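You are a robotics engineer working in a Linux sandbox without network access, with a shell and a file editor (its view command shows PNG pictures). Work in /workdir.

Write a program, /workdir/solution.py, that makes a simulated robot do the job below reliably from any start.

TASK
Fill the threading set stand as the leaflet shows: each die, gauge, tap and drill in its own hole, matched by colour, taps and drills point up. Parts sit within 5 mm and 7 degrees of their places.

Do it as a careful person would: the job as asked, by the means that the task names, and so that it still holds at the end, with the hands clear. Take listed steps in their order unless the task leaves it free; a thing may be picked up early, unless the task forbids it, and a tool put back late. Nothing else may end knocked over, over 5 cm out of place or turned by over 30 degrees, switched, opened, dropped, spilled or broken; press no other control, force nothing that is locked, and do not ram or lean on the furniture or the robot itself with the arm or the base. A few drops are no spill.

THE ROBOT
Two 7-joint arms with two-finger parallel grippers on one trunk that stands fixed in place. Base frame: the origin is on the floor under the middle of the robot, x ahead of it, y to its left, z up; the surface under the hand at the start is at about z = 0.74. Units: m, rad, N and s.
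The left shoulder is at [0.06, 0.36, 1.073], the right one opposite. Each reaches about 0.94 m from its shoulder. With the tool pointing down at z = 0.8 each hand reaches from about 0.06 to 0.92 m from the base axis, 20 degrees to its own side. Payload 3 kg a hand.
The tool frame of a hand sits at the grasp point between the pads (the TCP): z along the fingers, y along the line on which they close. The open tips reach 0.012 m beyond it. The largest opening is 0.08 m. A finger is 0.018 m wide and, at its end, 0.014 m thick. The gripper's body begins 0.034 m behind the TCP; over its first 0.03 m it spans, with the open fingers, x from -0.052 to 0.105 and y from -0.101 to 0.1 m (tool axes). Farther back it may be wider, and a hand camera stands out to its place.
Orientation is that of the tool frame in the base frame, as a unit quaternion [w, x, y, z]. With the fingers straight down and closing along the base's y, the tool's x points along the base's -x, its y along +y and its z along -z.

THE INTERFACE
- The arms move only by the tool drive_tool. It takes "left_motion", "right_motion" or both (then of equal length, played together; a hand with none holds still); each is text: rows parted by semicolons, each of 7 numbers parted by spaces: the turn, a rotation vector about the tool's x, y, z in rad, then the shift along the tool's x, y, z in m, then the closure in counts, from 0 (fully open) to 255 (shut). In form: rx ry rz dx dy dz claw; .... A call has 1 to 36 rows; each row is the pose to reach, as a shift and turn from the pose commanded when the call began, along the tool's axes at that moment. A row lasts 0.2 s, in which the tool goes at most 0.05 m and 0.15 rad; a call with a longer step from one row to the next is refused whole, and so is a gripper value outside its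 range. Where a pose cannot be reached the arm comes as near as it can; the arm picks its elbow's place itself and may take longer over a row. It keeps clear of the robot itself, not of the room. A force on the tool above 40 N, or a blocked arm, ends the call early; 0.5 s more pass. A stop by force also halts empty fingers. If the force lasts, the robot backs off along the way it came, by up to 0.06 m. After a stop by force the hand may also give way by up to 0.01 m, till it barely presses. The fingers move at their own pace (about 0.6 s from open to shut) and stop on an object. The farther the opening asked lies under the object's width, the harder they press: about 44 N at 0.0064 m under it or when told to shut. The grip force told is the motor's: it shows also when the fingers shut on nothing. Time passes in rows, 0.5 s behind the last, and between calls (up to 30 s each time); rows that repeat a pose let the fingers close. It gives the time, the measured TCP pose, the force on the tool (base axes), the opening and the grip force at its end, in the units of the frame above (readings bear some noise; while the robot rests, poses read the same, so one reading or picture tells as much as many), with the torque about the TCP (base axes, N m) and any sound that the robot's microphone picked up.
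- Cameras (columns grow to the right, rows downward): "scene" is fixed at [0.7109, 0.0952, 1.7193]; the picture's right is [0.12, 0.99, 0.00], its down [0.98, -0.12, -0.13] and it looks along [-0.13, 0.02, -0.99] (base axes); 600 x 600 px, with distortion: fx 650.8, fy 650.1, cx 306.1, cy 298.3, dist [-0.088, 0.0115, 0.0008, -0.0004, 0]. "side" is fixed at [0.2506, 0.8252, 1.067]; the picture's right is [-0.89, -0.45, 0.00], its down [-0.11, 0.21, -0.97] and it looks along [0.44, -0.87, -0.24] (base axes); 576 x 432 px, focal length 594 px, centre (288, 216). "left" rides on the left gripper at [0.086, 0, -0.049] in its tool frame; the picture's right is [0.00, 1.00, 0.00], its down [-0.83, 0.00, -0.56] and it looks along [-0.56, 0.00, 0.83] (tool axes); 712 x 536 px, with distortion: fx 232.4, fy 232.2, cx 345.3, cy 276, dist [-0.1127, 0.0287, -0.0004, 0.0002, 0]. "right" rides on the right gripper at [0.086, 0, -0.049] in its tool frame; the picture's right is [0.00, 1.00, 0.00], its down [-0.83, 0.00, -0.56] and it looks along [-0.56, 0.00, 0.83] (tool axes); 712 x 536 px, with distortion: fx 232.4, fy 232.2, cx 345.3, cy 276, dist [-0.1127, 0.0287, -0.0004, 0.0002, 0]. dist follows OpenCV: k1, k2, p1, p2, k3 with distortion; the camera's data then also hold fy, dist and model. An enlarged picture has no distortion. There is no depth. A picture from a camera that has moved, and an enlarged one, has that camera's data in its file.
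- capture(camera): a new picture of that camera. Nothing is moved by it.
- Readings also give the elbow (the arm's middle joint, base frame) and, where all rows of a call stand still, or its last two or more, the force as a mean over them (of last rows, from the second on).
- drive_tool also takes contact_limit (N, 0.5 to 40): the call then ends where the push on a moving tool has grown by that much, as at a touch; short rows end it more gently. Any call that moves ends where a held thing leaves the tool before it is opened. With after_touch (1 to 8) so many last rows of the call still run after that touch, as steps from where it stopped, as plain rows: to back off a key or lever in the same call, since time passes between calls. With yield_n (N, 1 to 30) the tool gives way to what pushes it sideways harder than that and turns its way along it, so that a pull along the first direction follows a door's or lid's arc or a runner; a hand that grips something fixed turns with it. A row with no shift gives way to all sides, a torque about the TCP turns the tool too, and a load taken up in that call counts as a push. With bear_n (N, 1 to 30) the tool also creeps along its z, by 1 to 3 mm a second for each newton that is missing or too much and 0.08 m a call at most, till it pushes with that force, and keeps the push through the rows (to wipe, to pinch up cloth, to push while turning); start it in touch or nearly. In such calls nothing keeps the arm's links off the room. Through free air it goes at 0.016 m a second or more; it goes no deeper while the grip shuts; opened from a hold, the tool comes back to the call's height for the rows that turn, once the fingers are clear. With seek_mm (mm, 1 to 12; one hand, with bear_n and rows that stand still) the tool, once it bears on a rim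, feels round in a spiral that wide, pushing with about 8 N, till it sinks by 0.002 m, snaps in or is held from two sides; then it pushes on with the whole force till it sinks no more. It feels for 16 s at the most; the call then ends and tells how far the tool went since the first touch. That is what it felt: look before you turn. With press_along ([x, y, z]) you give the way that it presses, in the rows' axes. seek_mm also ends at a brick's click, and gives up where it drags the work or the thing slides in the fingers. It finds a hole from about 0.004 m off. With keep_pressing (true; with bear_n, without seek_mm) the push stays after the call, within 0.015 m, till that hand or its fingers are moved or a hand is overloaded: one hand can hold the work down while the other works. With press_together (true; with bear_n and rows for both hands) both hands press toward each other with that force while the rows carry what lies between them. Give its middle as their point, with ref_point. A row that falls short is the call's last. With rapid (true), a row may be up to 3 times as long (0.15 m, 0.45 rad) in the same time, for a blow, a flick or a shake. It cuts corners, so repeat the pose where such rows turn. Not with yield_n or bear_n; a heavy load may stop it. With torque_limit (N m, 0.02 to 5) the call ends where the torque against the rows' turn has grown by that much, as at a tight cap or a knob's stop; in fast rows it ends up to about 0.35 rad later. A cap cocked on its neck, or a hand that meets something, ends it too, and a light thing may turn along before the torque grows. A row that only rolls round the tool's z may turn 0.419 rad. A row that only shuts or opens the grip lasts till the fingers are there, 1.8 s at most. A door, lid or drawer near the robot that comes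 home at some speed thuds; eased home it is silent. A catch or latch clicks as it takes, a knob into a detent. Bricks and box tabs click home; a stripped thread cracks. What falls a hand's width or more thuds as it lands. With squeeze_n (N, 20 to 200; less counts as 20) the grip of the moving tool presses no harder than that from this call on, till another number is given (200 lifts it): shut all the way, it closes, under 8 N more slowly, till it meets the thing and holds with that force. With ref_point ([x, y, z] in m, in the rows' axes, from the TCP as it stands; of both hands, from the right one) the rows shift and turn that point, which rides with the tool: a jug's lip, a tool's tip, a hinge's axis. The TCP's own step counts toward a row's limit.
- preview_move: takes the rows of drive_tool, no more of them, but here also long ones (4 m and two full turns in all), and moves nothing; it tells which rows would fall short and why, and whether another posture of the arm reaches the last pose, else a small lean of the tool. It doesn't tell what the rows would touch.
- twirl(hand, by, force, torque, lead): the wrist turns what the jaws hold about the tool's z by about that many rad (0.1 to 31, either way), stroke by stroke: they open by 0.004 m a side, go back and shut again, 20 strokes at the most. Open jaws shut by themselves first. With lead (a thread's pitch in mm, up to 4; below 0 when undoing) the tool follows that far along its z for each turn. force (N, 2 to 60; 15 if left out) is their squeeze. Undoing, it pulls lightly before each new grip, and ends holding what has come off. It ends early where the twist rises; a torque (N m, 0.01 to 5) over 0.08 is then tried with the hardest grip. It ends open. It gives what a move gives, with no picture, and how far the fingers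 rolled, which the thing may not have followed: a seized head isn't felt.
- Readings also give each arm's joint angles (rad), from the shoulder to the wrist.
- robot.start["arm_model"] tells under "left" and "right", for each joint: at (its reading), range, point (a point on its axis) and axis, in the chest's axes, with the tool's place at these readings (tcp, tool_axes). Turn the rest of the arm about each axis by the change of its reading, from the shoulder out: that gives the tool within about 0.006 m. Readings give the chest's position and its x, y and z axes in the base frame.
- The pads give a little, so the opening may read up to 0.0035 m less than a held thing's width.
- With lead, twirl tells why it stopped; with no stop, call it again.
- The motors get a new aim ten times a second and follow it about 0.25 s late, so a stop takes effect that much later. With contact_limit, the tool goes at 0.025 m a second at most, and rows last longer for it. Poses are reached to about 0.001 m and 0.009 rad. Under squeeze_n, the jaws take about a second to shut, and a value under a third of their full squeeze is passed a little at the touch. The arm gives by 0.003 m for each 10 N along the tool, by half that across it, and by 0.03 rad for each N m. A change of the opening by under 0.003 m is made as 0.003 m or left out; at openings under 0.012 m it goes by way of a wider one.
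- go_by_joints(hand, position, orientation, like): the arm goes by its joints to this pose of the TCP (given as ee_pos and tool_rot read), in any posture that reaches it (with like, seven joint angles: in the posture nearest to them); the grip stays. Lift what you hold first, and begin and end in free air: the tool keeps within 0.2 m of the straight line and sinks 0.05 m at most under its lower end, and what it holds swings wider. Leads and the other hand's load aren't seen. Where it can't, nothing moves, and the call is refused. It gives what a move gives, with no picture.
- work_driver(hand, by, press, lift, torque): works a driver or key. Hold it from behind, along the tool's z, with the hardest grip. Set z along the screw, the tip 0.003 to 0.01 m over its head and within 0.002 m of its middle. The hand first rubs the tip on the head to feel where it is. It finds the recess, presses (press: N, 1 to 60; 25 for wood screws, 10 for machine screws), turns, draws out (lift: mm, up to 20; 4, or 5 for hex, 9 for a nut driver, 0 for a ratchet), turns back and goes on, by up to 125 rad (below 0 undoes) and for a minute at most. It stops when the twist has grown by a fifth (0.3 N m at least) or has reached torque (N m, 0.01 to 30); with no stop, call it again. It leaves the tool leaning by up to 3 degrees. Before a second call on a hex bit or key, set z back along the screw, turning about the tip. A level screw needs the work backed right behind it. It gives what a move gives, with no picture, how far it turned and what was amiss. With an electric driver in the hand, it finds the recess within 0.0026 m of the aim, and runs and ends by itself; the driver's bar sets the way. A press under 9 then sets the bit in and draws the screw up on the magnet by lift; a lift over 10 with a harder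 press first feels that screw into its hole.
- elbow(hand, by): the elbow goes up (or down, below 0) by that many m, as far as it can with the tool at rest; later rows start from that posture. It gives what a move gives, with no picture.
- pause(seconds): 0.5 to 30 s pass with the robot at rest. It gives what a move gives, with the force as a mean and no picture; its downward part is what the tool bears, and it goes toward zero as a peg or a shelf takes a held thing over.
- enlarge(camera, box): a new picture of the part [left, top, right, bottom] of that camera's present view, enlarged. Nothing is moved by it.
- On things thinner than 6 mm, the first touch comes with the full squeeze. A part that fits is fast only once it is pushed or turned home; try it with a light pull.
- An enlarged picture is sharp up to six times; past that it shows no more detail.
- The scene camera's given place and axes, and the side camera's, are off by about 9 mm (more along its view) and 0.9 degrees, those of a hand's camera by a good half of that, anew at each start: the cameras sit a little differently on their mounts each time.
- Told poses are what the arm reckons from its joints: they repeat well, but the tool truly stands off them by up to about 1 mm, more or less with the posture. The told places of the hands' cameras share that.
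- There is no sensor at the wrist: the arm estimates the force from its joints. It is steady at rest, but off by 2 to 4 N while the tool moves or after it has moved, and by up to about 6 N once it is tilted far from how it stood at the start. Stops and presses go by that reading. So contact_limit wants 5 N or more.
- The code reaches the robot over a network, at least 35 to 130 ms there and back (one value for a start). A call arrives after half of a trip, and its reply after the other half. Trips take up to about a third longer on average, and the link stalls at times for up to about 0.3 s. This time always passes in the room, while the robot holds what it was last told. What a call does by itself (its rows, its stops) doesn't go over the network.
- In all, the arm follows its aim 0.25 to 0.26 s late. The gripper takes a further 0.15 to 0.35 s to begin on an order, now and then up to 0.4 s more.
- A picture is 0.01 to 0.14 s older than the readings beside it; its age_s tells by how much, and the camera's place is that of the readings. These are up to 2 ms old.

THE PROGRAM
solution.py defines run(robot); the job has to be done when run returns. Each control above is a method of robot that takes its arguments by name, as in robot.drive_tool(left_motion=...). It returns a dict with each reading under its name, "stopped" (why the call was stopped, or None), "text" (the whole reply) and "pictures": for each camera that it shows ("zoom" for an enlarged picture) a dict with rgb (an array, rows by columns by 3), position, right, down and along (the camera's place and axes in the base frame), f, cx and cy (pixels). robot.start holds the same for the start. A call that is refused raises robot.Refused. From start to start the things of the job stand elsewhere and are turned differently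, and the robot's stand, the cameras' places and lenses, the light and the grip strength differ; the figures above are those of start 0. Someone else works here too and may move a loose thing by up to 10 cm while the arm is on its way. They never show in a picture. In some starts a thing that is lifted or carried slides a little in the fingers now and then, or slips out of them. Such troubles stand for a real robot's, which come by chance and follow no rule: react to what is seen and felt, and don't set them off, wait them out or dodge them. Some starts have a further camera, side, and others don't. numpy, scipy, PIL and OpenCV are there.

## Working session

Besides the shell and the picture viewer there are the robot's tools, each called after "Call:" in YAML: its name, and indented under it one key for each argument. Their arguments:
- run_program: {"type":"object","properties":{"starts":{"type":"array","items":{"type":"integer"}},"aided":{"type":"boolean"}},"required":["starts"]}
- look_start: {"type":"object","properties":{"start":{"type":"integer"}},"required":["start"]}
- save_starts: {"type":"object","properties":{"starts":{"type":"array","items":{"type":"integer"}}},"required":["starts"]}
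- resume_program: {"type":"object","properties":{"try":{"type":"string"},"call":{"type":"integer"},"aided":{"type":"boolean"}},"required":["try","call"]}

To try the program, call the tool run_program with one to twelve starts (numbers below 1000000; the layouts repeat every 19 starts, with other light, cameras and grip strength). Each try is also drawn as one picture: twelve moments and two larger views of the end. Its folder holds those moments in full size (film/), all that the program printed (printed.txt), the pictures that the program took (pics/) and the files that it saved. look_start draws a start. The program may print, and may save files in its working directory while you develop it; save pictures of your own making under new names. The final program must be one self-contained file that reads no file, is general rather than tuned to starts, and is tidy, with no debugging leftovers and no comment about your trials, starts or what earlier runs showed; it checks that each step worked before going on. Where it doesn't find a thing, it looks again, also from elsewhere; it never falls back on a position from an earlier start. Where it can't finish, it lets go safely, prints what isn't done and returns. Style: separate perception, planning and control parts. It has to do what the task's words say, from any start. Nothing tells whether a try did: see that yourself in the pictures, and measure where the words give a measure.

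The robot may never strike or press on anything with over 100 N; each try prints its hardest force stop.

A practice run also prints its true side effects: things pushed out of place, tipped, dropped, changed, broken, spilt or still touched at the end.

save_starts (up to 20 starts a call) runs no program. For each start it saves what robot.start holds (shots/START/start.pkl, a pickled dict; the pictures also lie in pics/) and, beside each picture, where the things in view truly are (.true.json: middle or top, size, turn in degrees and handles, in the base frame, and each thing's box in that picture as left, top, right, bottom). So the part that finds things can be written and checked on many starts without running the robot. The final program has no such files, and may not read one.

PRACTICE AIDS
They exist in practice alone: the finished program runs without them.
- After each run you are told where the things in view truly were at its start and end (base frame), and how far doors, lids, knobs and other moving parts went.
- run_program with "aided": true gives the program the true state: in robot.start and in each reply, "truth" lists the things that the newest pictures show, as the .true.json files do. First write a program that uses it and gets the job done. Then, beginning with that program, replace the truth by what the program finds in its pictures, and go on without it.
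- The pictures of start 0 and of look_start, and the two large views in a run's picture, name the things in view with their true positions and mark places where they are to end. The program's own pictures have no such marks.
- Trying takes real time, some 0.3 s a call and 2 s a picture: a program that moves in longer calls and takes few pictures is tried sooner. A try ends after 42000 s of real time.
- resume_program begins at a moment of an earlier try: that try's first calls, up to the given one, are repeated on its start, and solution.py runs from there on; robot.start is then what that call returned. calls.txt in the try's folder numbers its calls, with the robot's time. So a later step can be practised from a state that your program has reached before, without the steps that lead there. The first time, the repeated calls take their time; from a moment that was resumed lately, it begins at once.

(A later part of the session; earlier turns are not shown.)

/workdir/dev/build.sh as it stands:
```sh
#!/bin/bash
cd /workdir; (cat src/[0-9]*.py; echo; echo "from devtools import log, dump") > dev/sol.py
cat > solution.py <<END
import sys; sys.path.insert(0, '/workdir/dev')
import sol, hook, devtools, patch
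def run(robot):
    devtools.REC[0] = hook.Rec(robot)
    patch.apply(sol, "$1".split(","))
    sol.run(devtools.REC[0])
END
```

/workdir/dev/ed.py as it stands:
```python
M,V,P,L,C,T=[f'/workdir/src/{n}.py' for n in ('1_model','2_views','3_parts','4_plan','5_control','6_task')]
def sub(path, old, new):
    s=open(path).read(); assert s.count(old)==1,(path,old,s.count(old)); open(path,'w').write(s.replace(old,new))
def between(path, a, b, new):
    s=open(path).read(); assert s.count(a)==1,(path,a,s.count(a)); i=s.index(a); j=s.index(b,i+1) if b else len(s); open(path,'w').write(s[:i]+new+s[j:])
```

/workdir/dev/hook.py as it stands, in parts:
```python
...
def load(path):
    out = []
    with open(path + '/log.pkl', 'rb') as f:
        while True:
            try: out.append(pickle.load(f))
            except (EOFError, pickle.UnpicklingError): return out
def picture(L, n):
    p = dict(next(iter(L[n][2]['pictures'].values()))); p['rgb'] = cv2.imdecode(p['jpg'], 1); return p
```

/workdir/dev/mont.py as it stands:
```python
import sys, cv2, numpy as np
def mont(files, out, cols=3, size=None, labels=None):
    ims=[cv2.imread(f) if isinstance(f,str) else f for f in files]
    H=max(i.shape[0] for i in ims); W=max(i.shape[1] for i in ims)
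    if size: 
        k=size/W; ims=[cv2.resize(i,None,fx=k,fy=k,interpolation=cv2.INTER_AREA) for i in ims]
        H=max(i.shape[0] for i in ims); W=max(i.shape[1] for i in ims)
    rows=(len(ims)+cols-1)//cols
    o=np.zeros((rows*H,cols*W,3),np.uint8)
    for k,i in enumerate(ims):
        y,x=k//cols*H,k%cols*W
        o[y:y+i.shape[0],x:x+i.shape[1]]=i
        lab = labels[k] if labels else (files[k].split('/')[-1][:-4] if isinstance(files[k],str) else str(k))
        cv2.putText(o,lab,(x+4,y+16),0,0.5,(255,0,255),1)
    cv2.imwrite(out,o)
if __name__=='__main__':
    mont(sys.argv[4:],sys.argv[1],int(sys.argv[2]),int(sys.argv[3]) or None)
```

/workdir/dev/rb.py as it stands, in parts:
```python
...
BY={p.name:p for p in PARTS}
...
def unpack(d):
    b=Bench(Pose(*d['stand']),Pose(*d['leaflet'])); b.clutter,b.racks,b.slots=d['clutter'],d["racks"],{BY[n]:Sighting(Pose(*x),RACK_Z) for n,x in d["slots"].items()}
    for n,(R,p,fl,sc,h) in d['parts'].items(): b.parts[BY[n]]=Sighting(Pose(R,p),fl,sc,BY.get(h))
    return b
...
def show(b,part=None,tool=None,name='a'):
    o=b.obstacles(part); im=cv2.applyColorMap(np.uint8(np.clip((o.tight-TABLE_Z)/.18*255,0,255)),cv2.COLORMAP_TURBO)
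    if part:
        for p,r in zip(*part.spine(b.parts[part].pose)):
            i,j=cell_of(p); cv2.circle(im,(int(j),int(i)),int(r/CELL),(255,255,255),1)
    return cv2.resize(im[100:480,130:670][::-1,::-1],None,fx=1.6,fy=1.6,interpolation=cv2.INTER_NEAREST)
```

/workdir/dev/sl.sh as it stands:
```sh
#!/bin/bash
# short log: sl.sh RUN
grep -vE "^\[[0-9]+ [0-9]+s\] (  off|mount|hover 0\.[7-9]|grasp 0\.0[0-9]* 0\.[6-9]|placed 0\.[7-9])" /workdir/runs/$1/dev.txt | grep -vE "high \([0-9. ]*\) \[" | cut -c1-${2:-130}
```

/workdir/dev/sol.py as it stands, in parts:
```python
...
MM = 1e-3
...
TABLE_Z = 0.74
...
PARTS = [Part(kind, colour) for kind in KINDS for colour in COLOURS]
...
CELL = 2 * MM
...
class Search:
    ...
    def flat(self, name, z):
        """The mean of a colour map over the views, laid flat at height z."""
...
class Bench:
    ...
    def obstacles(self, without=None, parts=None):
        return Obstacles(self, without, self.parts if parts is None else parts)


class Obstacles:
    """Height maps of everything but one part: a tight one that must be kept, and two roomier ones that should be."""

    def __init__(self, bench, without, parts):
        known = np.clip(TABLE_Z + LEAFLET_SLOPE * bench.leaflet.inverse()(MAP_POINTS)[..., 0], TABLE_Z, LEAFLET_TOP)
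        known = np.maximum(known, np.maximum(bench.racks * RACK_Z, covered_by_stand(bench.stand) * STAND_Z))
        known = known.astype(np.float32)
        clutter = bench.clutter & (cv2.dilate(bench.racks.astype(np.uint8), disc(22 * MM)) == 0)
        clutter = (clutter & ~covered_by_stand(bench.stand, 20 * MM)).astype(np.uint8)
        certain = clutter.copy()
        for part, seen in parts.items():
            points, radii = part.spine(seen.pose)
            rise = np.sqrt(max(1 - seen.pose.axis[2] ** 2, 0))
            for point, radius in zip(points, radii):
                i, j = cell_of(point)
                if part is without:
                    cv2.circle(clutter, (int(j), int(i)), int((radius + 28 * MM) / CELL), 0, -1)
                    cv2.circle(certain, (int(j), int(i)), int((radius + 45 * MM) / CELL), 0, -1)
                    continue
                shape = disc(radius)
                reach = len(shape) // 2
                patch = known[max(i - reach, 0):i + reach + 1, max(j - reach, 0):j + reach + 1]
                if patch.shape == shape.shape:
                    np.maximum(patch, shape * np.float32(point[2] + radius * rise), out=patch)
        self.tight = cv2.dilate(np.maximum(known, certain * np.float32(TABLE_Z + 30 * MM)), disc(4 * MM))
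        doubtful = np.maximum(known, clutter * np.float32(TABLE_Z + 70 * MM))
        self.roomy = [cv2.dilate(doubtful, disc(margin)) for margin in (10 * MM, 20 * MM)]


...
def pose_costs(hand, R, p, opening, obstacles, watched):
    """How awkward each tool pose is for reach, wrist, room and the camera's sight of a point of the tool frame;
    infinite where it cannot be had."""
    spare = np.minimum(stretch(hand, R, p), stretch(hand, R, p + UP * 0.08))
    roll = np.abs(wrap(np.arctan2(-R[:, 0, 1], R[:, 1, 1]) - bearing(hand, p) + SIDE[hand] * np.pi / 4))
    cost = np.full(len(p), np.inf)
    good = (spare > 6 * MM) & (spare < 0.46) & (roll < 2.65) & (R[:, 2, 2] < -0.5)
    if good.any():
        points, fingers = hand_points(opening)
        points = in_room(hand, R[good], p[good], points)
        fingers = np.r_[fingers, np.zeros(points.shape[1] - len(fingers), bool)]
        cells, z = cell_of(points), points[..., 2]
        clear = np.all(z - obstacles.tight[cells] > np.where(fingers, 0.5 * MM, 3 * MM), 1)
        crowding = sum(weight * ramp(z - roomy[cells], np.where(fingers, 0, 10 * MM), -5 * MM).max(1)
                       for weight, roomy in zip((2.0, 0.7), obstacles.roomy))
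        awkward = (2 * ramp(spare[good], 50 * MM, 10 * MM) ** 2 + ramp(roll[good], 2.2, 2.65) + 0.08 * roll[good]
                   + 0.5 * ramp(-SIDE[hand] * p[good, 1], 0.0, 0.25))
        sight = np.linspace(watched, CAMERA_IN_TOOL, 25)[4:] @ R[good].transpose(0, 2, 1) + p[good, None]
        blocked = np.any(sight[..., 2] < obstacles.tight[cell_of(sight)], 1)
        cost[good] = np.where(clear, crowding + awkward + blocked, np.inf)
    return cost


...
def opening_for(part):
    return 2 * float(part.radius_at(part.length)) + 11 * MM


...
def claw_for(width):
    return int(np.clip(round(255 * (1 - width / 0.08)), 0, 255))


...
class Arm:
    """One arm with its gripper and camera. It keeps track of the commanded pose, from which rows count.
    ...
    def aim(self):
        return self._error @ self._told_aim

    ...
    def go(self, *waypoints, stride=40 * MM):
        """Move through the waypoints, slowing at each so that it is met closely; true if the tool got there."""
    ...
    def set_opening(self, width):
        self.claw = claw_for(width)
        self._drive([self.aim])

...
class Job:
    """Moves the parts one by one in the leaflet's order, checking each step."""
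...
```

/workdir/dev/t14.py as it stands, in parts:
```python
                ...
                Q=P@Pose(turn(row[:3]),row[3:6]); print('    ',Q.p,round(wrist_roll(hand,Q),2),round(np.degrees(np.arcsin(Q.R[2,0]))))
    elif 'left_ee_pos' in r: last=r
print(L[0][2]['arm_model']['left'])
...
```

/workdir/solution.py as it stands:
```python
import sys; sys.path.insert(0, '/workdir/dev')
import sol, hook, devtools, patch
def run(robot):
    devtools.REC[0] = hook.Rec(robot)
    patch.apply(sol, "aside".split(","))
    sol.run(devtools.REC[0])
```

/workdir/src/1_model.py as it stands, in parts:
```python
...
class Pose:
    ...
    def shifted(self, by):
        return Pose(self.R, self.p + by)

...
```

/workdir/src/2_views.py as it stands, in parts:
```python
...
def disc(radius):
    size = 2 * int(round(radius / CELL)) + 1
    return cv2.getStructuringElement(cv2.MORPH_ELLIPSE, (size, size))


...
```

Call:
run_program:
  starts: [22,30]
  aided: true

```text
start 22: the program ran to its end; ended at 804 s after 833 calls; force stops 0; side effects: none; picture: runs/021_start22/film.png
truly, at the start (base frame, m): threading set stand middle [0.779, 0.131, 0.758], turned 87.0 degrees; yellow-banded round die middle [0.554, -0.094, 0.77], turned -95.0 degrees; thread plug gauge middle [0.767, 0.296, 0.779], turned -90.0 degrees; yellow-banded thread tap middle [0.725, -0.134, 0.78], turned -95.0 degrees; yellow-banded drill bit middle [0.883, 0.296, 0.798], turned -90.0 degrees; blue-banded round die middle [0.709, 0.322, 0.771], turned -90.0 degrees; thread plug gauge middle [0.667, -0.13, 0.781], turned -95.0 degrees; blue-banded thread tap middle [0.825, 0.348, 0.784], turned -90.0 degrees; blue-banded drill bit middle [0.787, -0.087, 0.802], turned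 -95.0 degrees; red-banded round die middle [0.651, 0.322, 0.773], turned -90.0 degrees; thread plug gauge middle [0.672, -0.078, 0.783], turned -95.0 degrees; red-banded thread tap middle [0.825, 0.296, 0.788], turned -90.0 degrees; red-banded drill bit middle [0.783, -0.139, 0.81], turned -95.0 degrees; green-banded round die middle [0.612, -0.099, 0.775], turned -95.0 degrees; thread plug gauge middle [0.777, 0.426, 0.75], turned 8.0 degrees; green-banded thread tap middle [0.729, -0.083, 0.795], turned -95.0 degrees
truly, at the end (base frame, m): threading set stand middle [0.779, 0.131, 0.758], turned 87.0 degrees; yellow-banded round die middle [0.827, 0.041, 0.776], turned -156.0 degrees; thread plug gauge middle [0.777, 0.044, 0.789], turned -120.0 degrees; yellow-banded thread tap middle [0.739, 0.046, 0.79], turned -150.0 degrees; yellow-banded drill bit middle [0.702, 0.048, 0.808], turned 5.0 degrees; blue-banded round die middle [0.829, 0.1, 0.776], turned 180.0 degrees; thread plug gauge middle [0.78, 0.102, 0.791], turned -65.0 degrees; blue-banded thread tap middle [0.742, 0.104, 0.794], turned -50.0 degrees; blue-banded drill bit middle [0.705, 0.106, 0.812], turned -113.0 degrees; red-banded round die middle [0.833, 0.158, 0.778], turned 123.0 degrees; thread plug gauge middle [0.783, 0.16, 0.793], turned 2.0 degrees; red-banded thread tap middle [0.745, 0.162, 0.798], turned -96.0 degrees; red-banded drill bit middle [0.708, 0.164, 0.82], turned -110.0 degrees; green-banded round die middle [0.836, 0.216, 0.78], turned -68.0 degrees; thread plug gauge middle [0.785, 0.218, 0.795], turned -120.0 degrees; green-banded thread tap middle [0.748, 0.219, 0.805], turned 90.0 degrees
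green gauge: the fingers did not get hold of it
All parts are in their holes.

start 30: the program ran to its end; ended at 705 s after 757 calls; force stops 1, the hardest at 40 N; side effects: none; picture: runs/021_start30/film.png
truly, at the start (base frame, m): threading set stand middle [0.761, -0.037, 0.758], turned -82.0 degrees; yellow-banded round die middle [0.623, -0.253, 0.77], turned -101.0 degrees; thread plug gauge middle [0.759, 0.137, 0.779], turned -91.0 degrees; yellow-banded thread tap middle [0.788, -0.313, 0.78], turned -101.0 degrees; yellow-banded drill bit middle [0.875, 0.134, 0.798], turned -91.0 degrees; blue-banded round die middle [0.701, 0.164, 0.771], turned -91.0 degrees; thread plug gauge middle [0.731, -0.302, 0.781], turned -101.0 degrees; blue-banded thread tap middle [0.818, 0.187, 0.784], turned -91.0 degrees; blue-banded drill bit middle [0.855, -0.274, 0.802], turned -101.0 degrees; red-banded round die middle [0.643, 0.165, 0.773], turned -91.0 degrees; thread plug gauge middle [0.741, -0.251, 0.783], turned -101.0 degrees; red-banded thread tap middle [0.817, 0.135, 0.788], turned -91.0 degrees; red-banded drill bit middle [0.845, -0.325, 0.81], turned -101.0 degrees; green-banded round die middle [0.679, -0.265, 0.775], turned -101.0 degrees; thread plug gauge middle [0.744, 0.25, 0.779], turned -123.0 degrees; green-banded thread tap middle [0.798, -0.262, 0.795], turned -101.0 degrees
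truly, at the end (base frame, m): threading set stand middle [0.761, -0.037, 0.758], turned -82.0 degrees; yellow-banded round die middle [0.698, 0.042, 0.776], turned -67.0 degrees; thread plug gauge middle [0.746, 0.048, 0.789], turned -130.0 degrees; yellow-banded thread tap middle [0.784, 0.054, 0.79], turned -40.0 degrees; yellow-banded drill bit middle [0.821, 0.059, 0.808], turned -135.0 degrees; blue-banded round die middle [0.706, -0.016, 0.776], turned -107.0 degrees; thread plug gauge middle [0.755, -0.008, 0.791], turned -49.0 degrees; blue-banded thread tap middle [0.792, -0.004, 0.794], turned -51.0 degrees; blue-banded drill bit middle [0.829, 0.001, 0.812], turned 0.0 degrees; red-banded round die middle [0.714, -0.073, 0.778], turned -126.0 degrees; thread plug gauge middle [0.763, -0.066, 0.793], turned -115.0 degrees; red-banded thread tap middle [0.801, -0.061, 0.798], turned -85.0 degrees; red-banded drill bit middle [0.837, -0.056, 0.82], turned -120.0 degrees; green-banded round die middle [0.722, -0.131, 0.78], turned -1.0 degrees; thread plug gauge middle [0.771, -0.123, 0.795], turned 155.0 degrees; green-banded thread tap middle [0.809, -0.118, 0.805], turned -66.0 degrees
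All parts are in their holes.
```

```bash
cd /workdir && for r in 021_start22 021_start30; do dev/sl.sh $r 150 | sed 's/stopped in row 2 ([a-z]* hand): //; s/; the commanded.*//; s/it sank and bears again, or is held from two sides/FOUND/'; echo; done
```

```text
[75 63s] found 0.90 0.87 0.91 0.91 0.98 0.81 0.96 0.89 0.75 0.74 0.76 0.74 0.81 0.66 0.71 0.81
[75 63s]   at green gauge [782.48 387.99 750.88] [-0.14  0.99  0.01] 0.0
[78 74s] leg red die left 0.9 tilt 10 
[102 97s] ASIDE [-2.65 -1.25  0.  ]
[104 99s] sunk red die 1.6 of 0.9 [-0.2 -0.5 -2.5]
[109 103s] leg green die left 1.3 tilt 20 
[132 125s] ASIDE [1.56 2.47 0.  ]
[134 127s] sunk green die 0.1 of 3.4 [ 2.9 -1.1 -2.8]
[135 139s] SEEK [-1.24 -1.07 -4.8 ] FOUND
[140 143s] leg yellow die left 1.7 tilt 30 
[163 165s] ASIDE [-1.23  1.75  0.  ]
[165 167s] sunk yellow die -1.1 of -0.3 [ 1.8 -1.2 -0.6]
[166 177s] SEEK [ 2.05 -2.41 -2.29] FOUND
[171 181s] leg blue die left 1.8 tilt -20 
[195 204s] ASIDE [ 1.87 -0.99  0.  ]
[197 206s] sunk blue die -0.1 of 0.6 [ 2.8 -1.4 -2.5]
[198 218s] SEEK [-2.7   1.54 -2.9 ] FOUND
[203 229s] leg green gauge left 8.7 tilt 38 VIA [0. 0. 1.]
[209 236s] down -17.8 [ 1.6 -2.4  0.1]
[210 237s] TROUBLE green gauge the fingers did not get hold of it
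[285 289s] found 0.83* 0.87* 0.86* 0.81* 0.99 0.81 0.95 0.89 0.75 0.77 0.79 0.74 0.80 0.63 0.71 0.80
[288 295s] leg green gauge left 9.1 tilt 0 VIA [0.71 0.71 0.  ]
[296 301s] grasp 0.0221 0.34 [  0.74  -0.44   0.91 -11.37  -9.99  47.96]
[313 314s] leg green gauge left 1.2 tilt 45 
[341 338s] ASIDE [-1.17 -1.    0.  ]
[343 342s] sunk green gauge 20.7 of 16.0 [ 3.9 -0.4 -1.8]
[348 345s] leg yellow gauge left 0.9 tilt -10 
[375 370s] ASIDE [ 1.23 -1.95  0.  ]
[377 373s] sunk yellow gauge -0.5 of 16.0 [ 0.9 -0.5 -1.9]
[378 379s] SEEK [ -1.17   0.99 -19.6 ] FOUND
[383 383s] leg red gauge left 1.5 tilt 0 
[410 410s] ASIDE [-1.8   1.99  0.  ]
[412 413s] sunk red gauge -0.1 of 16.0 [ 1.7 -0.4 -1.5]
[413 429s] SEEK [  3.36   0.08 -19.9 ] FOUND
[418 433s] leg blue gauge left 1.1 tilt 10 
[445 458s] ASIDE [-1.14  1.86  0.  ]
[447 463s] sunk blue gauge 19.6 of 16.0 [ 0.6 -0.7  0. ]
[455 477s] leg yellow tap right 1.9 tilt -10 
[469 491s] high (0.79 0.84 0.5) SLID DOUBT [ -1.12  -1.36   0.51 -20.42  17.07   0.  ]
[476 500s] ACROSS 0.7 [ -0.14   0.1    0.86  17.57 -14.15   0.29]
[495 518s] ASIDE [1.24 1.7  0.  ]
[497 520s] sunk yellow tap 0.7 of 18.0 [-1.2  0.3 -0.3]
[498 525s] SEEK [  0.1   -1.45 -21.1 ] FOUND
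[506 533s] leg blue tap left 1.4 tilt -10 
[533 555s] ASIDE [0.28 1.87 0.  ]
[535 559s] sunk blue tap 23.5 of 18.0 [ 1.4 -3.3 -0.1]
[540 565s] leg red tap left 0.8 tilt -10 
[567 589s] ASIDE [ 0.99 -1.65  0.  ]
[569 593s] sunk red tap 22.5 of 18.0 [ 0.2 -0.3 -0.5]
[574 600s] leg green tap left 1.1 tilt 10 
[603 628s] ASIDE [-2.88 -0.75  0.  ]
[605 630s] sunk green tap -0.1 of 18.0 [ 0.3 -0.8 -1.2]
[606 641s] SEEK [  3.92   1.87 -21.7 ] FOUND
[614 657s] leg red drill right 1.8 tilt -20 
[617 660s] hover 0.55 [ 0.11 -0.23  0.02 -0.21 -0.09  0.  ]
[641 680s] ASIDE [2.33 1.12 0.  ]
[643 683s] sunk red drill -0.2 of 18.0 [-2.5  0.4 -0.4]
[644 720s] SEEK [ -2.35  -0.66 -23.2 ] None
[648 726s] placed 0.68 [ 0.37 -0.09  0.01 -5.71  7.54]
[649 727s] leg blue drill right 0.9 tilt -10 
[652 729s] hover 0.55 [ 0.22  0.12  0.02 -1.   -1.17  0.  ]
[676 749s] ASIDE [-1.53 -1.15  0.  ]
[678 754s] sunk blue drill 26.8 of 18.0 [-1.2  0.9  1.9]
[682 759s] placed 0.69 [-0.78 -0.95  0.   -9.61  7.24]
[684 762s] STOPPED right [ 5.9  -2.14  5.26 -2.34  6.    8.22] None
[686 763s] leg green drill left 1.3 tilt -20 
[713 786s] ASIDE [1.28 2.67 0.  ]
[715 788s] sunk green drill -0.7 of 18.0 [ 2.  -2.9 -2.2]
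[716 805s] SEEK [ -3.29  -1.72 -22.1 ] FOUND
[721 813s] leg yellow drill left 1.1 tilt 20 
[749 840s] ASIDE [-1.49 -0.76  0.  ]
[751 845s] sunk yellow drill 21.7 of 18.0 [ 0.7 -1.   0. ]
[831 908s] found 0.83* 0.87* 0.84* 0.79* 0.96* 0.67* 0.81* 0.85* 0.59* 0.69* 0.69* 0.52* 0.64* 0.64* 0.70* 0.69*

[76 58s] found 0.81 0.85 0.93 0.93 0.99 0.79 0.94 0.94 0.77 0.72 0.72 0.79 0.83 0.70 0.80 0.83
[79 68s] leg red die left 0.9 tilt 10 
[103 90s] ASIDE [-2.65 -1.25  0.  ]
[105 91s] sunk red die 0.1 of 2.1 [-0.6  0.   1. ]
[106 101s] SEEK [ 4.08  1.9  -3.7 ] FOUND
[111 104s] leg blue die left 0.3 tilt 0 
[135 125s] ASIDE [1.56 2.47 0.  ]
[137 127s] sunk blue die 0.1 of 1.1 [-0.5 -1.  -0.4]
[138 133s] SEEK [-2.07 -2.55 -3.  ] the force on the tool passed its limit at 40 N (the readings are from after the stop
[146 140s] leg green die right 0.2 tilt 0 
[169 161s] ASIDE [-1.23  1.75  0.  ]
[171 163s] sunk green die -0.8 of 3.5 [0.6 0.  0.4]
[172 171s] SEEK [ 1.52 -1.66 -5.11] FOUND
[177 174s] leg yellow die right 0.1 tilt 0 
[200 193s] ASIDE [ 1.87 -0.99  0.  ]
[202 195s] sunk yellow die -0.3 of 1.0 [-1.6  0.3 -0.2]
[203 207s] SEEK [-1.53  2.11 -3.2 ] FOUND
[211 220s] leg yellow gauge left 0.5 tilt 0 
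[215 223s] leg yellow gauge left 0.5 tilt 0 
[242 246s] ASIDE [-1.17 -1.    0.  ]
[244 250s] sunk yellow gauge 20.8 of 16.0 [0.6 1.2 0. ]
[249 253s] leg green gauge left 5.1 tilt 40 
[276 277s] ASIDE [ 1.23 -1.95  0.  ]
[278 280s] sunk green gauge 2.0 of 16.0 [-0.6 -0.4 -1.4]
[279 309s] SEEK [ -2.96   2.99 -19.08] None
[287 316s] leg red gauge right 1.3 tilt 10 
[315 341s] ASIDE [-1.8   1.99  0.  ]
[317 346s] sunk red gauge 18.1 of 16.0 [ 0.1 -2.8  0.2]
[322 349s] leg blue gauge right 0.8 tilt -10 
[350 376s] ASIDE [-1.14  1.86  0.  ]
[352 381s] sunk blue gauge 19.1 of 16.0 [ 0.7 -1.5 -0.6]
[357 391s] leg green tap right 0.9 tilt 10 
[384 413s] ASIDE [1.24 1.7  0.  ]
[386 417s] sunk green tap 22.3 of 18.0 [-0.9 -1.4  0.6]
[391 424s] leg yellow tap right 2.9 tilt 20 
[418 450s] ASIDE [0.28 1.87 0.  ]
[420 455s] sunk yellow tap 22.2 of 18.0 [-0.2 -3.  -0.9]
[428 464s] leg blue tap left 2.6 tilt -20 
[455 493s] ASIDE [ 0.99 -1.65  0.  ]
[457 499s] sunk blue tap 26.4 of 18.0 [ 0.7 -0.2  0.5]
[462 506s] leg red tap left 3.0 tilt -30 
[489 529s] ASIDE [-2.88 -0.75  0.  ]
[491 532s] sunk red tap 0.5 of 18.0 [0.1 0.2 1.7]
[492 554s] SEEK [  3.5    1.18 -22.7 ] FOUND
[500 570s] leg blue drill right 2.6 tilt -30 
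[527 596s] ASIDE [2.33 1.12 0.  ]
[529 599s] sunk blue drill 0.9 of 18.0 [ 0.4 -0.9 -0.4]
[530 635s] SEEK [ 0.14  0.9  -1.5 ] None
[539 649s] ACROSS 0.88 [  1.1   -1.65   1.96 -25.35 -13.31  -0.24]
[559 674s] sunk blue drill 20.3 of 18.0 [-0.9 -1.8 -0.7]
[563 680s] placed 0.68 [ 0.2   0.07  0.    5.09 -7.15]
[564 681s] leg red drill right 1.5 tilt -20 
[567 684s] hover 0.68 [ 0.18 -0.2   0.03 -0.51 -0.02  0.  ]
[591 703s] ASIDE [-1.53 -1.15  0.  ]
[593 709s] sunk red drill 21.0 of 18.0 [-1.4 -0.1  0.7]
[600 720s] leg green drill left 5.3 tilt -50 
[612 733s] RINGS 0 0.0
[614 735s] stand_in left 1
[616 738s] follow right [ 1.13 -1.17  0.    0.    0.    0.09]
[619 741s] RINGS 1 1.0
[621 743s] stand_in left 1
[623 746s] follow right [ 0.99 -1.2   0.    0.    0.    0.53]
[626 748s] RINGS 1 -0.3
[628 750s] stand_in left 2
[630 752s] follow right [ 1.12 -1.15  0.    0.    0.    0.46]
[633 755s] RINGS 1 0.4
[635 757s] stand_in left 0
[637 759s] follow right [ 0.93 -1.26  0.    0.    0.    0.62]
[638 760s] ASIDE [1.28 2.67 0.  ]
[640 763s] sunk green drill -0.4 of 18.0 [-1.1 -0.4  1.2]
[641 779s] SEEK [ -1.99  -2.89 -22.3 ] FOUND
[646 787s] leg yellow drill left 1.9 tilt -30 
[673 808s] ASIDE [-1.49 -0.76  0.  ]
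[675 813s] sunk yellow drill 22.1 of 18.0 [-1.3 -1.6  0.6]
[755 879s] found 0.90* 0.87* 0.90* 0.89* 0.97* 0.75* 0.86* 0.91* 0.63* 0.63* 0.68* 0.61* 0.73* 0.70* 0.69* 0.65*
```

```bash
cd /workdir/dev && sed -n 203,212p ../runs/021_start22/replies.txt | cut -c1-220; python - <<'E'
from rb import *
from mont import mont
L=hook.load('/workdir/runs/021_start22')
b=unpack(pickle.load(open('/workdir/runs/021_start22/bench_75.pkl','rb')))
ims=[hook.picture(L,n)['rgb'][:,:,::-1] for n in range(203,209) if L[n][0]=='capture']
sc=[n for n in range(210,230) if L[n][0]=='capture' and L[n][1]['camera']=='scene'][0]
ims.append(hook.picture(L,sc)['rgb'][:,:,::-1]); ims.append(show(b,BY['green gauge']))
mont(ims,'/workdir/v/a.png',3,None)
E
```

```text
203 preview_move {'left_motion': 13} 'every row is in reach' 
204 drive_tool {'left_motion': 22} '214.3 [0.785, 0.3796, 0.9001] [1.2, -0.9, -2.1] 0.0347 ' 
205 drive_tool {'left_motion': 10} '216.9 [0.7756, 0.4387, 0.8032] [0.5, -1.4, -1.3] 0.0347 ' 
206 capture {'camera': 'left'} 'taken' 
207 enlarge {'camera': 'left', 'box': [216, 232, 489, 437]} '2.39 times; it has an f, cx and cy of its own' 
208 drive_tool {'left_motion': 2} '218.2 [0.7757, 0.4386, 0.7979] [1.0, -1.4, -3.1] 0.0347 ' 
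209 drive_tool {'left_motion': 11, 'contact_limit': 9} "220.6 [0.7761, 0.4394, 0.7752] [1.6, -2.4, 0.1] 0.0347 stopped in row 9 (left hand): the force on the tool changed by as much as was asked; the commanded pose now l
210 drive_tool {'left_motion': 4} '222.0 [0.7754, 0.4384, 0.7979] [2.7, -0.5, -2.7] 0.0347 ' 
211 drive_tool {'left_motion': 6} '223.8 [0.7761, 0.4391, 0.9546] [0.4, -0.5, -2.2] 0.0347 ' 
212 drive_tool {'left_motion': 17} '227.7 [0.3504, 0.5498, 1.0797] [1.4, -1.3, -0.8] 0.0347 ' 
```

View /workdir/v/a.png

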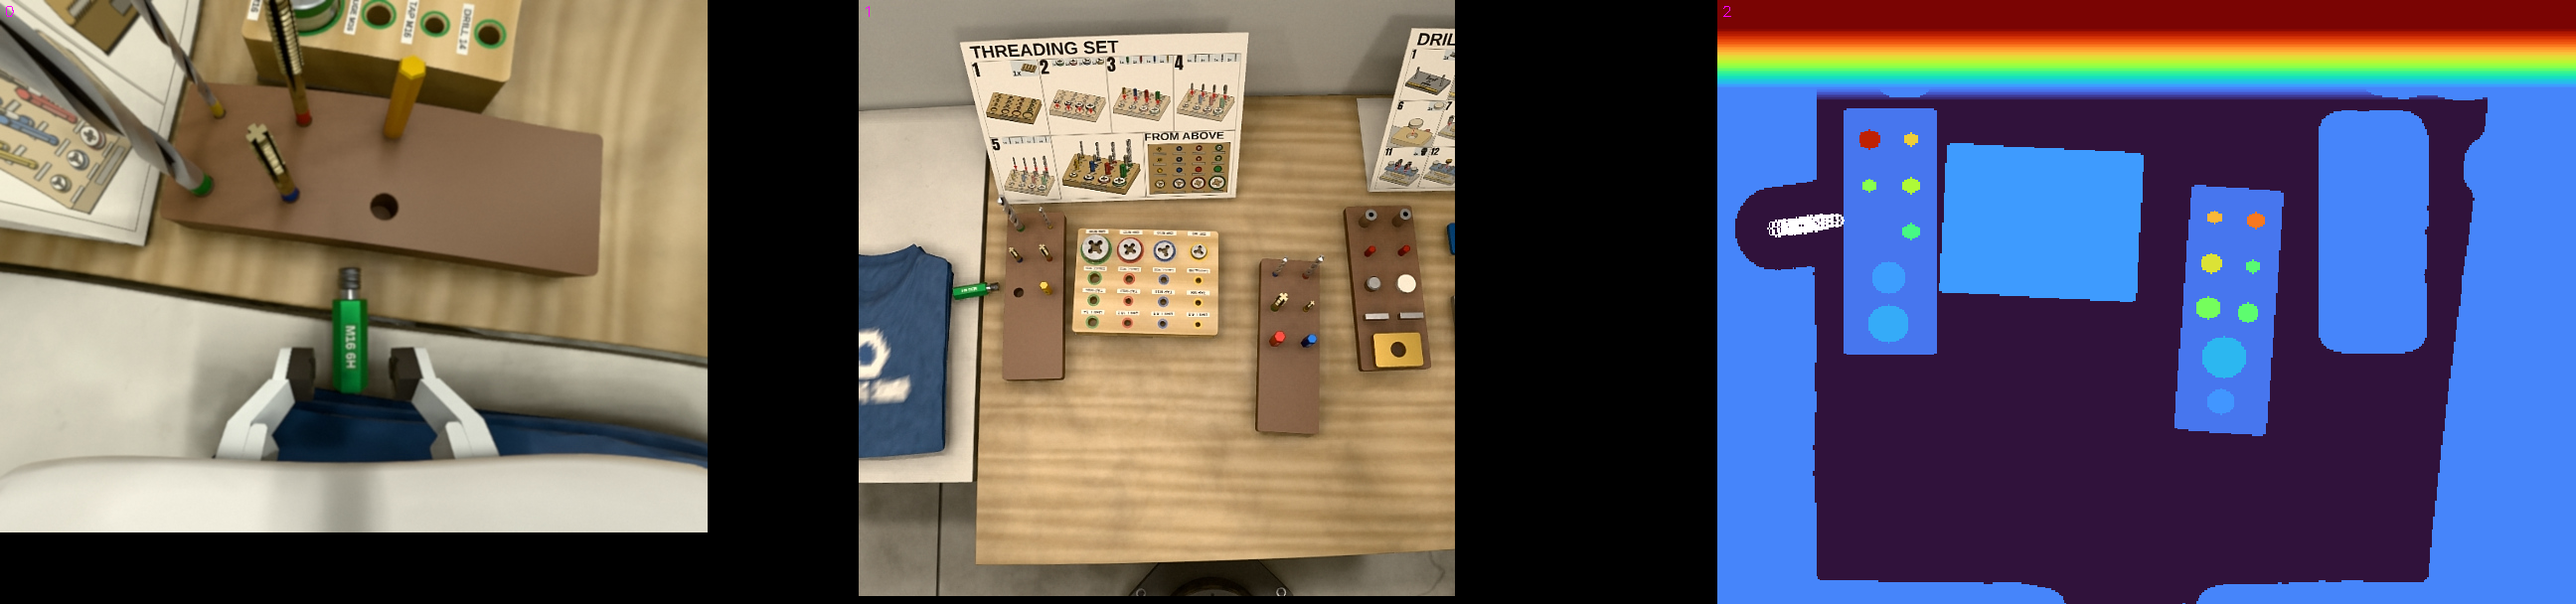

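```bash
cd /workdir && for r in runs/0{08,09,1,2}*; do [ -f $r/replies.txt ] && grep -H -B1 "held thing left" $r/replies.txt | sed 's/runs\///; s/\/replies.txt//; s/drive_tool//; s/stopped in//; s/the held thing left.*/LEFT/' | cut -c1-170; done; grep -h "  at " runs/0{09,1,2}*/dev.txt | cut -c1-110
```

```text
015_start1-145 enlarge {'camera': 'left', 'box': [209, 277, 462, 468]} '2.54 times; it has an f, cx and cy of its own' 
015_start1:146  {'left_motion': 4} '125.5 [0.5948, 0.2366, 0.7962] [1.0, -0.6, -0.5] 0.0  row 4 (left hand): LEFT
018_start18-190  {'left_motion': 4} '206.6 [0.6465, 0.2663, 0.7954] [-1.8, -0.4, -0.6] 0.0372 ' 
018_start18:191  {'left_motion': 10} '208.4 [0.7025, 0.1253, 0.8159] [-1.5, 1.2, 0.3] 0.0  row 6 (left hand): LEFT
019_start22-1042  {'left_motion': 5} '924.3 [0.4767, 0.134, 0.7857] [-0.3, 0.2, -3.7] 0.0221 ' 
019_start22:1043  {'left_motion': 17} '927.1 [0.4582, 0.0582, 0.9835] [-0.5, -1.0, -2.1] 0.0  row 11 (left hand): LEFT
--
019_start22-1684  {'left_motion': 5} '1635.0 [0.8819, 0.3471, 0.9143] [2.8, -0.7, -3.5] 0.0139 ' 
019_start22:1685  {'left_motion': 20} '1638.6 [0.5241, 0.0946, 1.0335] [-0.1, -0.9, -3.5] 0.0  row 15 (left hand): LEFT
--
019_start22-2783  {'left_motion': 5} '2891.9 [0.494, 0.0932, 0.7892] [-0.7, -1.9, -5.7] 0.0131 ' 
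019_start22:2784  {'left_motion': 17} '2894.5 [0.4649, 0.0477, 0.9764] [1.6, -1.2, -3.0] 0.0  row 11 (left hand): LEFT
[415 414s]   at yellow die [721.67  49.24 780.2 ] [-0.08 -0.06  1.  ] 0.0
[541 518s]   at yellow die [726.53  47.21 773.86] [ 0.16 -0.13  0.98] 0.776
[899 828s]   at yellow die [728.28  46.89 766.38] [ 0. -0.  1.] 0.766
[1062 990s]   at yellow die [721.62  49.09 779.67] [-0.04 -0.16  0.99] 0.0
[1198 1113s]   at red gauge [602.9   24.51 755.69] [-0.01 -0.01  1.  ] 0.776
[1198 1113s]   at yellow die [727.46  42.93 771.09] [-0.02  0.    1.  ] 0.776
[1198 1113s]   at blue die [669.09  60.57 773.6 ] [ 0.11 -0.11  0.99] 0.776
[1558 1441s]   at blue gauge [ 671.02 -228.17  776.85] [-0.99 -0.08 -0.08] 0.0
[1558 1441s]   at blue die [672.05  56.12 770.72] [-0.02  0.07  1.  ] 0.0
[2088 1962s]   at red drill [584.86 -51.54 743.8 ] [0. 0. 1.] 0.766
[2088 1962s]   at red tap [592.34 -10.02 752.43] [ 0.02 -0.02  1.  ] 0.776
[2088 1962s]   at red die [615.81  71.49 770.66] [-0.01 -0.    1.  ] 0.776
[2245 2114s]   at blue tap [651.71 -29.87 743.35] [-0.  0.  1.] 0.766
[2245 2114s]   at red drill [583.77 -52.38 744.03] [ 0. -0.  1.] 0.766
[2528 2427s]   at yellow tap [706.77 -38.35 744.71] [-0. -0.  1.] 0.766
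[2528 2427s]   at green drill [528.   -37.3  743.51] [0. 0. 1.] 0.766
[221 200s]   at blue die [595.98 237.71 766.31] [-0. -0.  1.] 0.766
[548 524s]   at yellow gauge [713.98  -5.52 755.45] [0.04 0.02 1.  ] 0.776
[548 524s]   at green gauge [547.32  35.42 755.81] [0.01 0.01 1.  ] 0.776
[548 524s]   at blue gauge [661.88   8.51 755.67] [-0.04  0.02  1.  ] 0.776
[669 720s]   at green gauge [727.15 -58.14 782.42] [ 0.68 -0.73  0.06] 0.0
[791 856s]   at green drill [ 838.73 -115.09  779.25] [0.93 0.28 0.24] 0.0
[268 246s]   at red die [680.74 184.79 740.2 ] [-0. -0.  1.] 0.74
[77 79s]   at green gauge [781.7  386.33 751.82] [-0.13  0.99 -0.01] 0.0
[906 948s]   at red tap [820.63 287.75 771.3 ] [0.57 0.82 0.01] 0.0
[77 73s]   at green gauge [782.86 388.35 751.93] [-0.15  0.99 -0.  ] 0.0
[262 255s]   at blue die [645.02 337.43 766.28] [-0. -0.  1.] 0.766
[1261 1215s]   at green gauge [406.38  40.55 790.47] [-0.02 -0.72 -0.7 ] 0.0
[1902 1936s]   at green drill [493.56  94.56 746.89] [0.85 0.52 0.03] 0.0
[2264 2299s]   at green drill [542.42 123.52 747.74] [-0.86 -0.51  0.  ] 0.0
[2264 2299s]   at green gauge [411.6  -70.18 750.92] [-0.09  1.   -0.01] 0.0
[2522 2558s]   at green drill [419.34  69.23 746.8 ] [ 0.54 -0.84  0.03] 0.0
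[3002 3042s]   at green drill [380.42 132.68 747.91] [ 0.69 -0.73 -0.01] 0.0
[897 1069s]   at green drill [974.1  -55.94 744.64] [-0.08 -0.06  1.  ] 0.766
[75 63s]   at green gauge [782.48 387.99 750.88] [-0.14  0.99  0.01] 0.0grep: runs/009*/dev.txt: No such file or directory
```

```bash
cd /workdir/dev && cat > e8.py <<'E'
from ed import *
sub(L,'''    """Height maps of everything but one part: a tight one that must be kept, and two roomier ones that should be."""''',
'''    """Height maps of everything but one part: tight ones that must be kept, and roomier ones that should be.
    The height of clutter is not known; the fingers may come down on it, since a part that lies there shows it flat."""''')
sub(L,'''        certain = clutter.copy()
''','''        low_clutter = clutter * np.float32(TABLE_Z + 30 * MM)
''')
sub(L,'''                    cv2.circle(certain, (int(j), int(i)), int((radius + 45 * MM) / CELL), 0, -1)
''','')
sub(L,'''        self.tight = cv2.dilate(np.maximum(known, certain * np.float32(TABLE_Z + 30 * MM)), disc(4 * MM))
''','''        self.under_fingers = cv2.dilate(known, disc(4 * MM))
        self.tight = np.maximum(self.under_fingers, low_clutter)
''')
sub(L,'''        clear = np.all(z - obstacles.tight[cells] > np.where(fingers, 0.5 * MM, 3 * MM), 1)
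''','''        clear = np.all(z > np.where(fingers, obstacles.under_fingers[cells] + 0.5 * MM, obstacles.tight[cells] + 3 * MM), 1)
''')
E
python e8.py && cat >> patch.py <<'E'
    if 'drop' in names:
        carry=sol.Job.carry; rows=sol.Arm._rows; drive=sol.Arm._drive
        rng=np.random.default_rng(int(abs(devtools.REC[0].start['left_ee_pos'][0])*1e4)+len(names))
        todo={sol.PARTS[k] for k in [rng.integers(4),rng.integers(4,8),rng.integers(8,12),rng.integers(12,16),*rng.integers(0,16,2)]}
        def dropping(self,load,goal,like):
            arm=load.arm
            if load.part in todo:
                todo.discard(load.part)
                def cut(poses,**o):
                    del arm._drive
                    k=int(rng.uniform(0.05,0.9)*min(len(poses),20)); poses=poses[:k+2]
                    def opened(p):
                        (key,text),=rows(arm,p).items(); R=text.split(';')
                        return {key:';'.join(r if i<k-1 else r.rsplit(' ',1)[0]+' %d'%sol.claw_for(sol.opening_for(load.part)) for i,r in enumerate(R))}
                    arm._rows=opened; drive(arm,poses); del arm._rows
                    arm.set_opening(sol.opening_for(load.part)); arm.go(arm.aim.shifted(sol.UP*.05)); arm.set_opening(0)
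                    devtools.log('DROPPED',load.part.name,arm.aim.p*1000); return False
                arm._drive=cut
            return carry(self,load,goal,like)
        sol.Job.carry=dropping
E
cd /workdir && bash dev/build.sh drop && cd dev && python -c "import sol"
```

```text
(no output)
```

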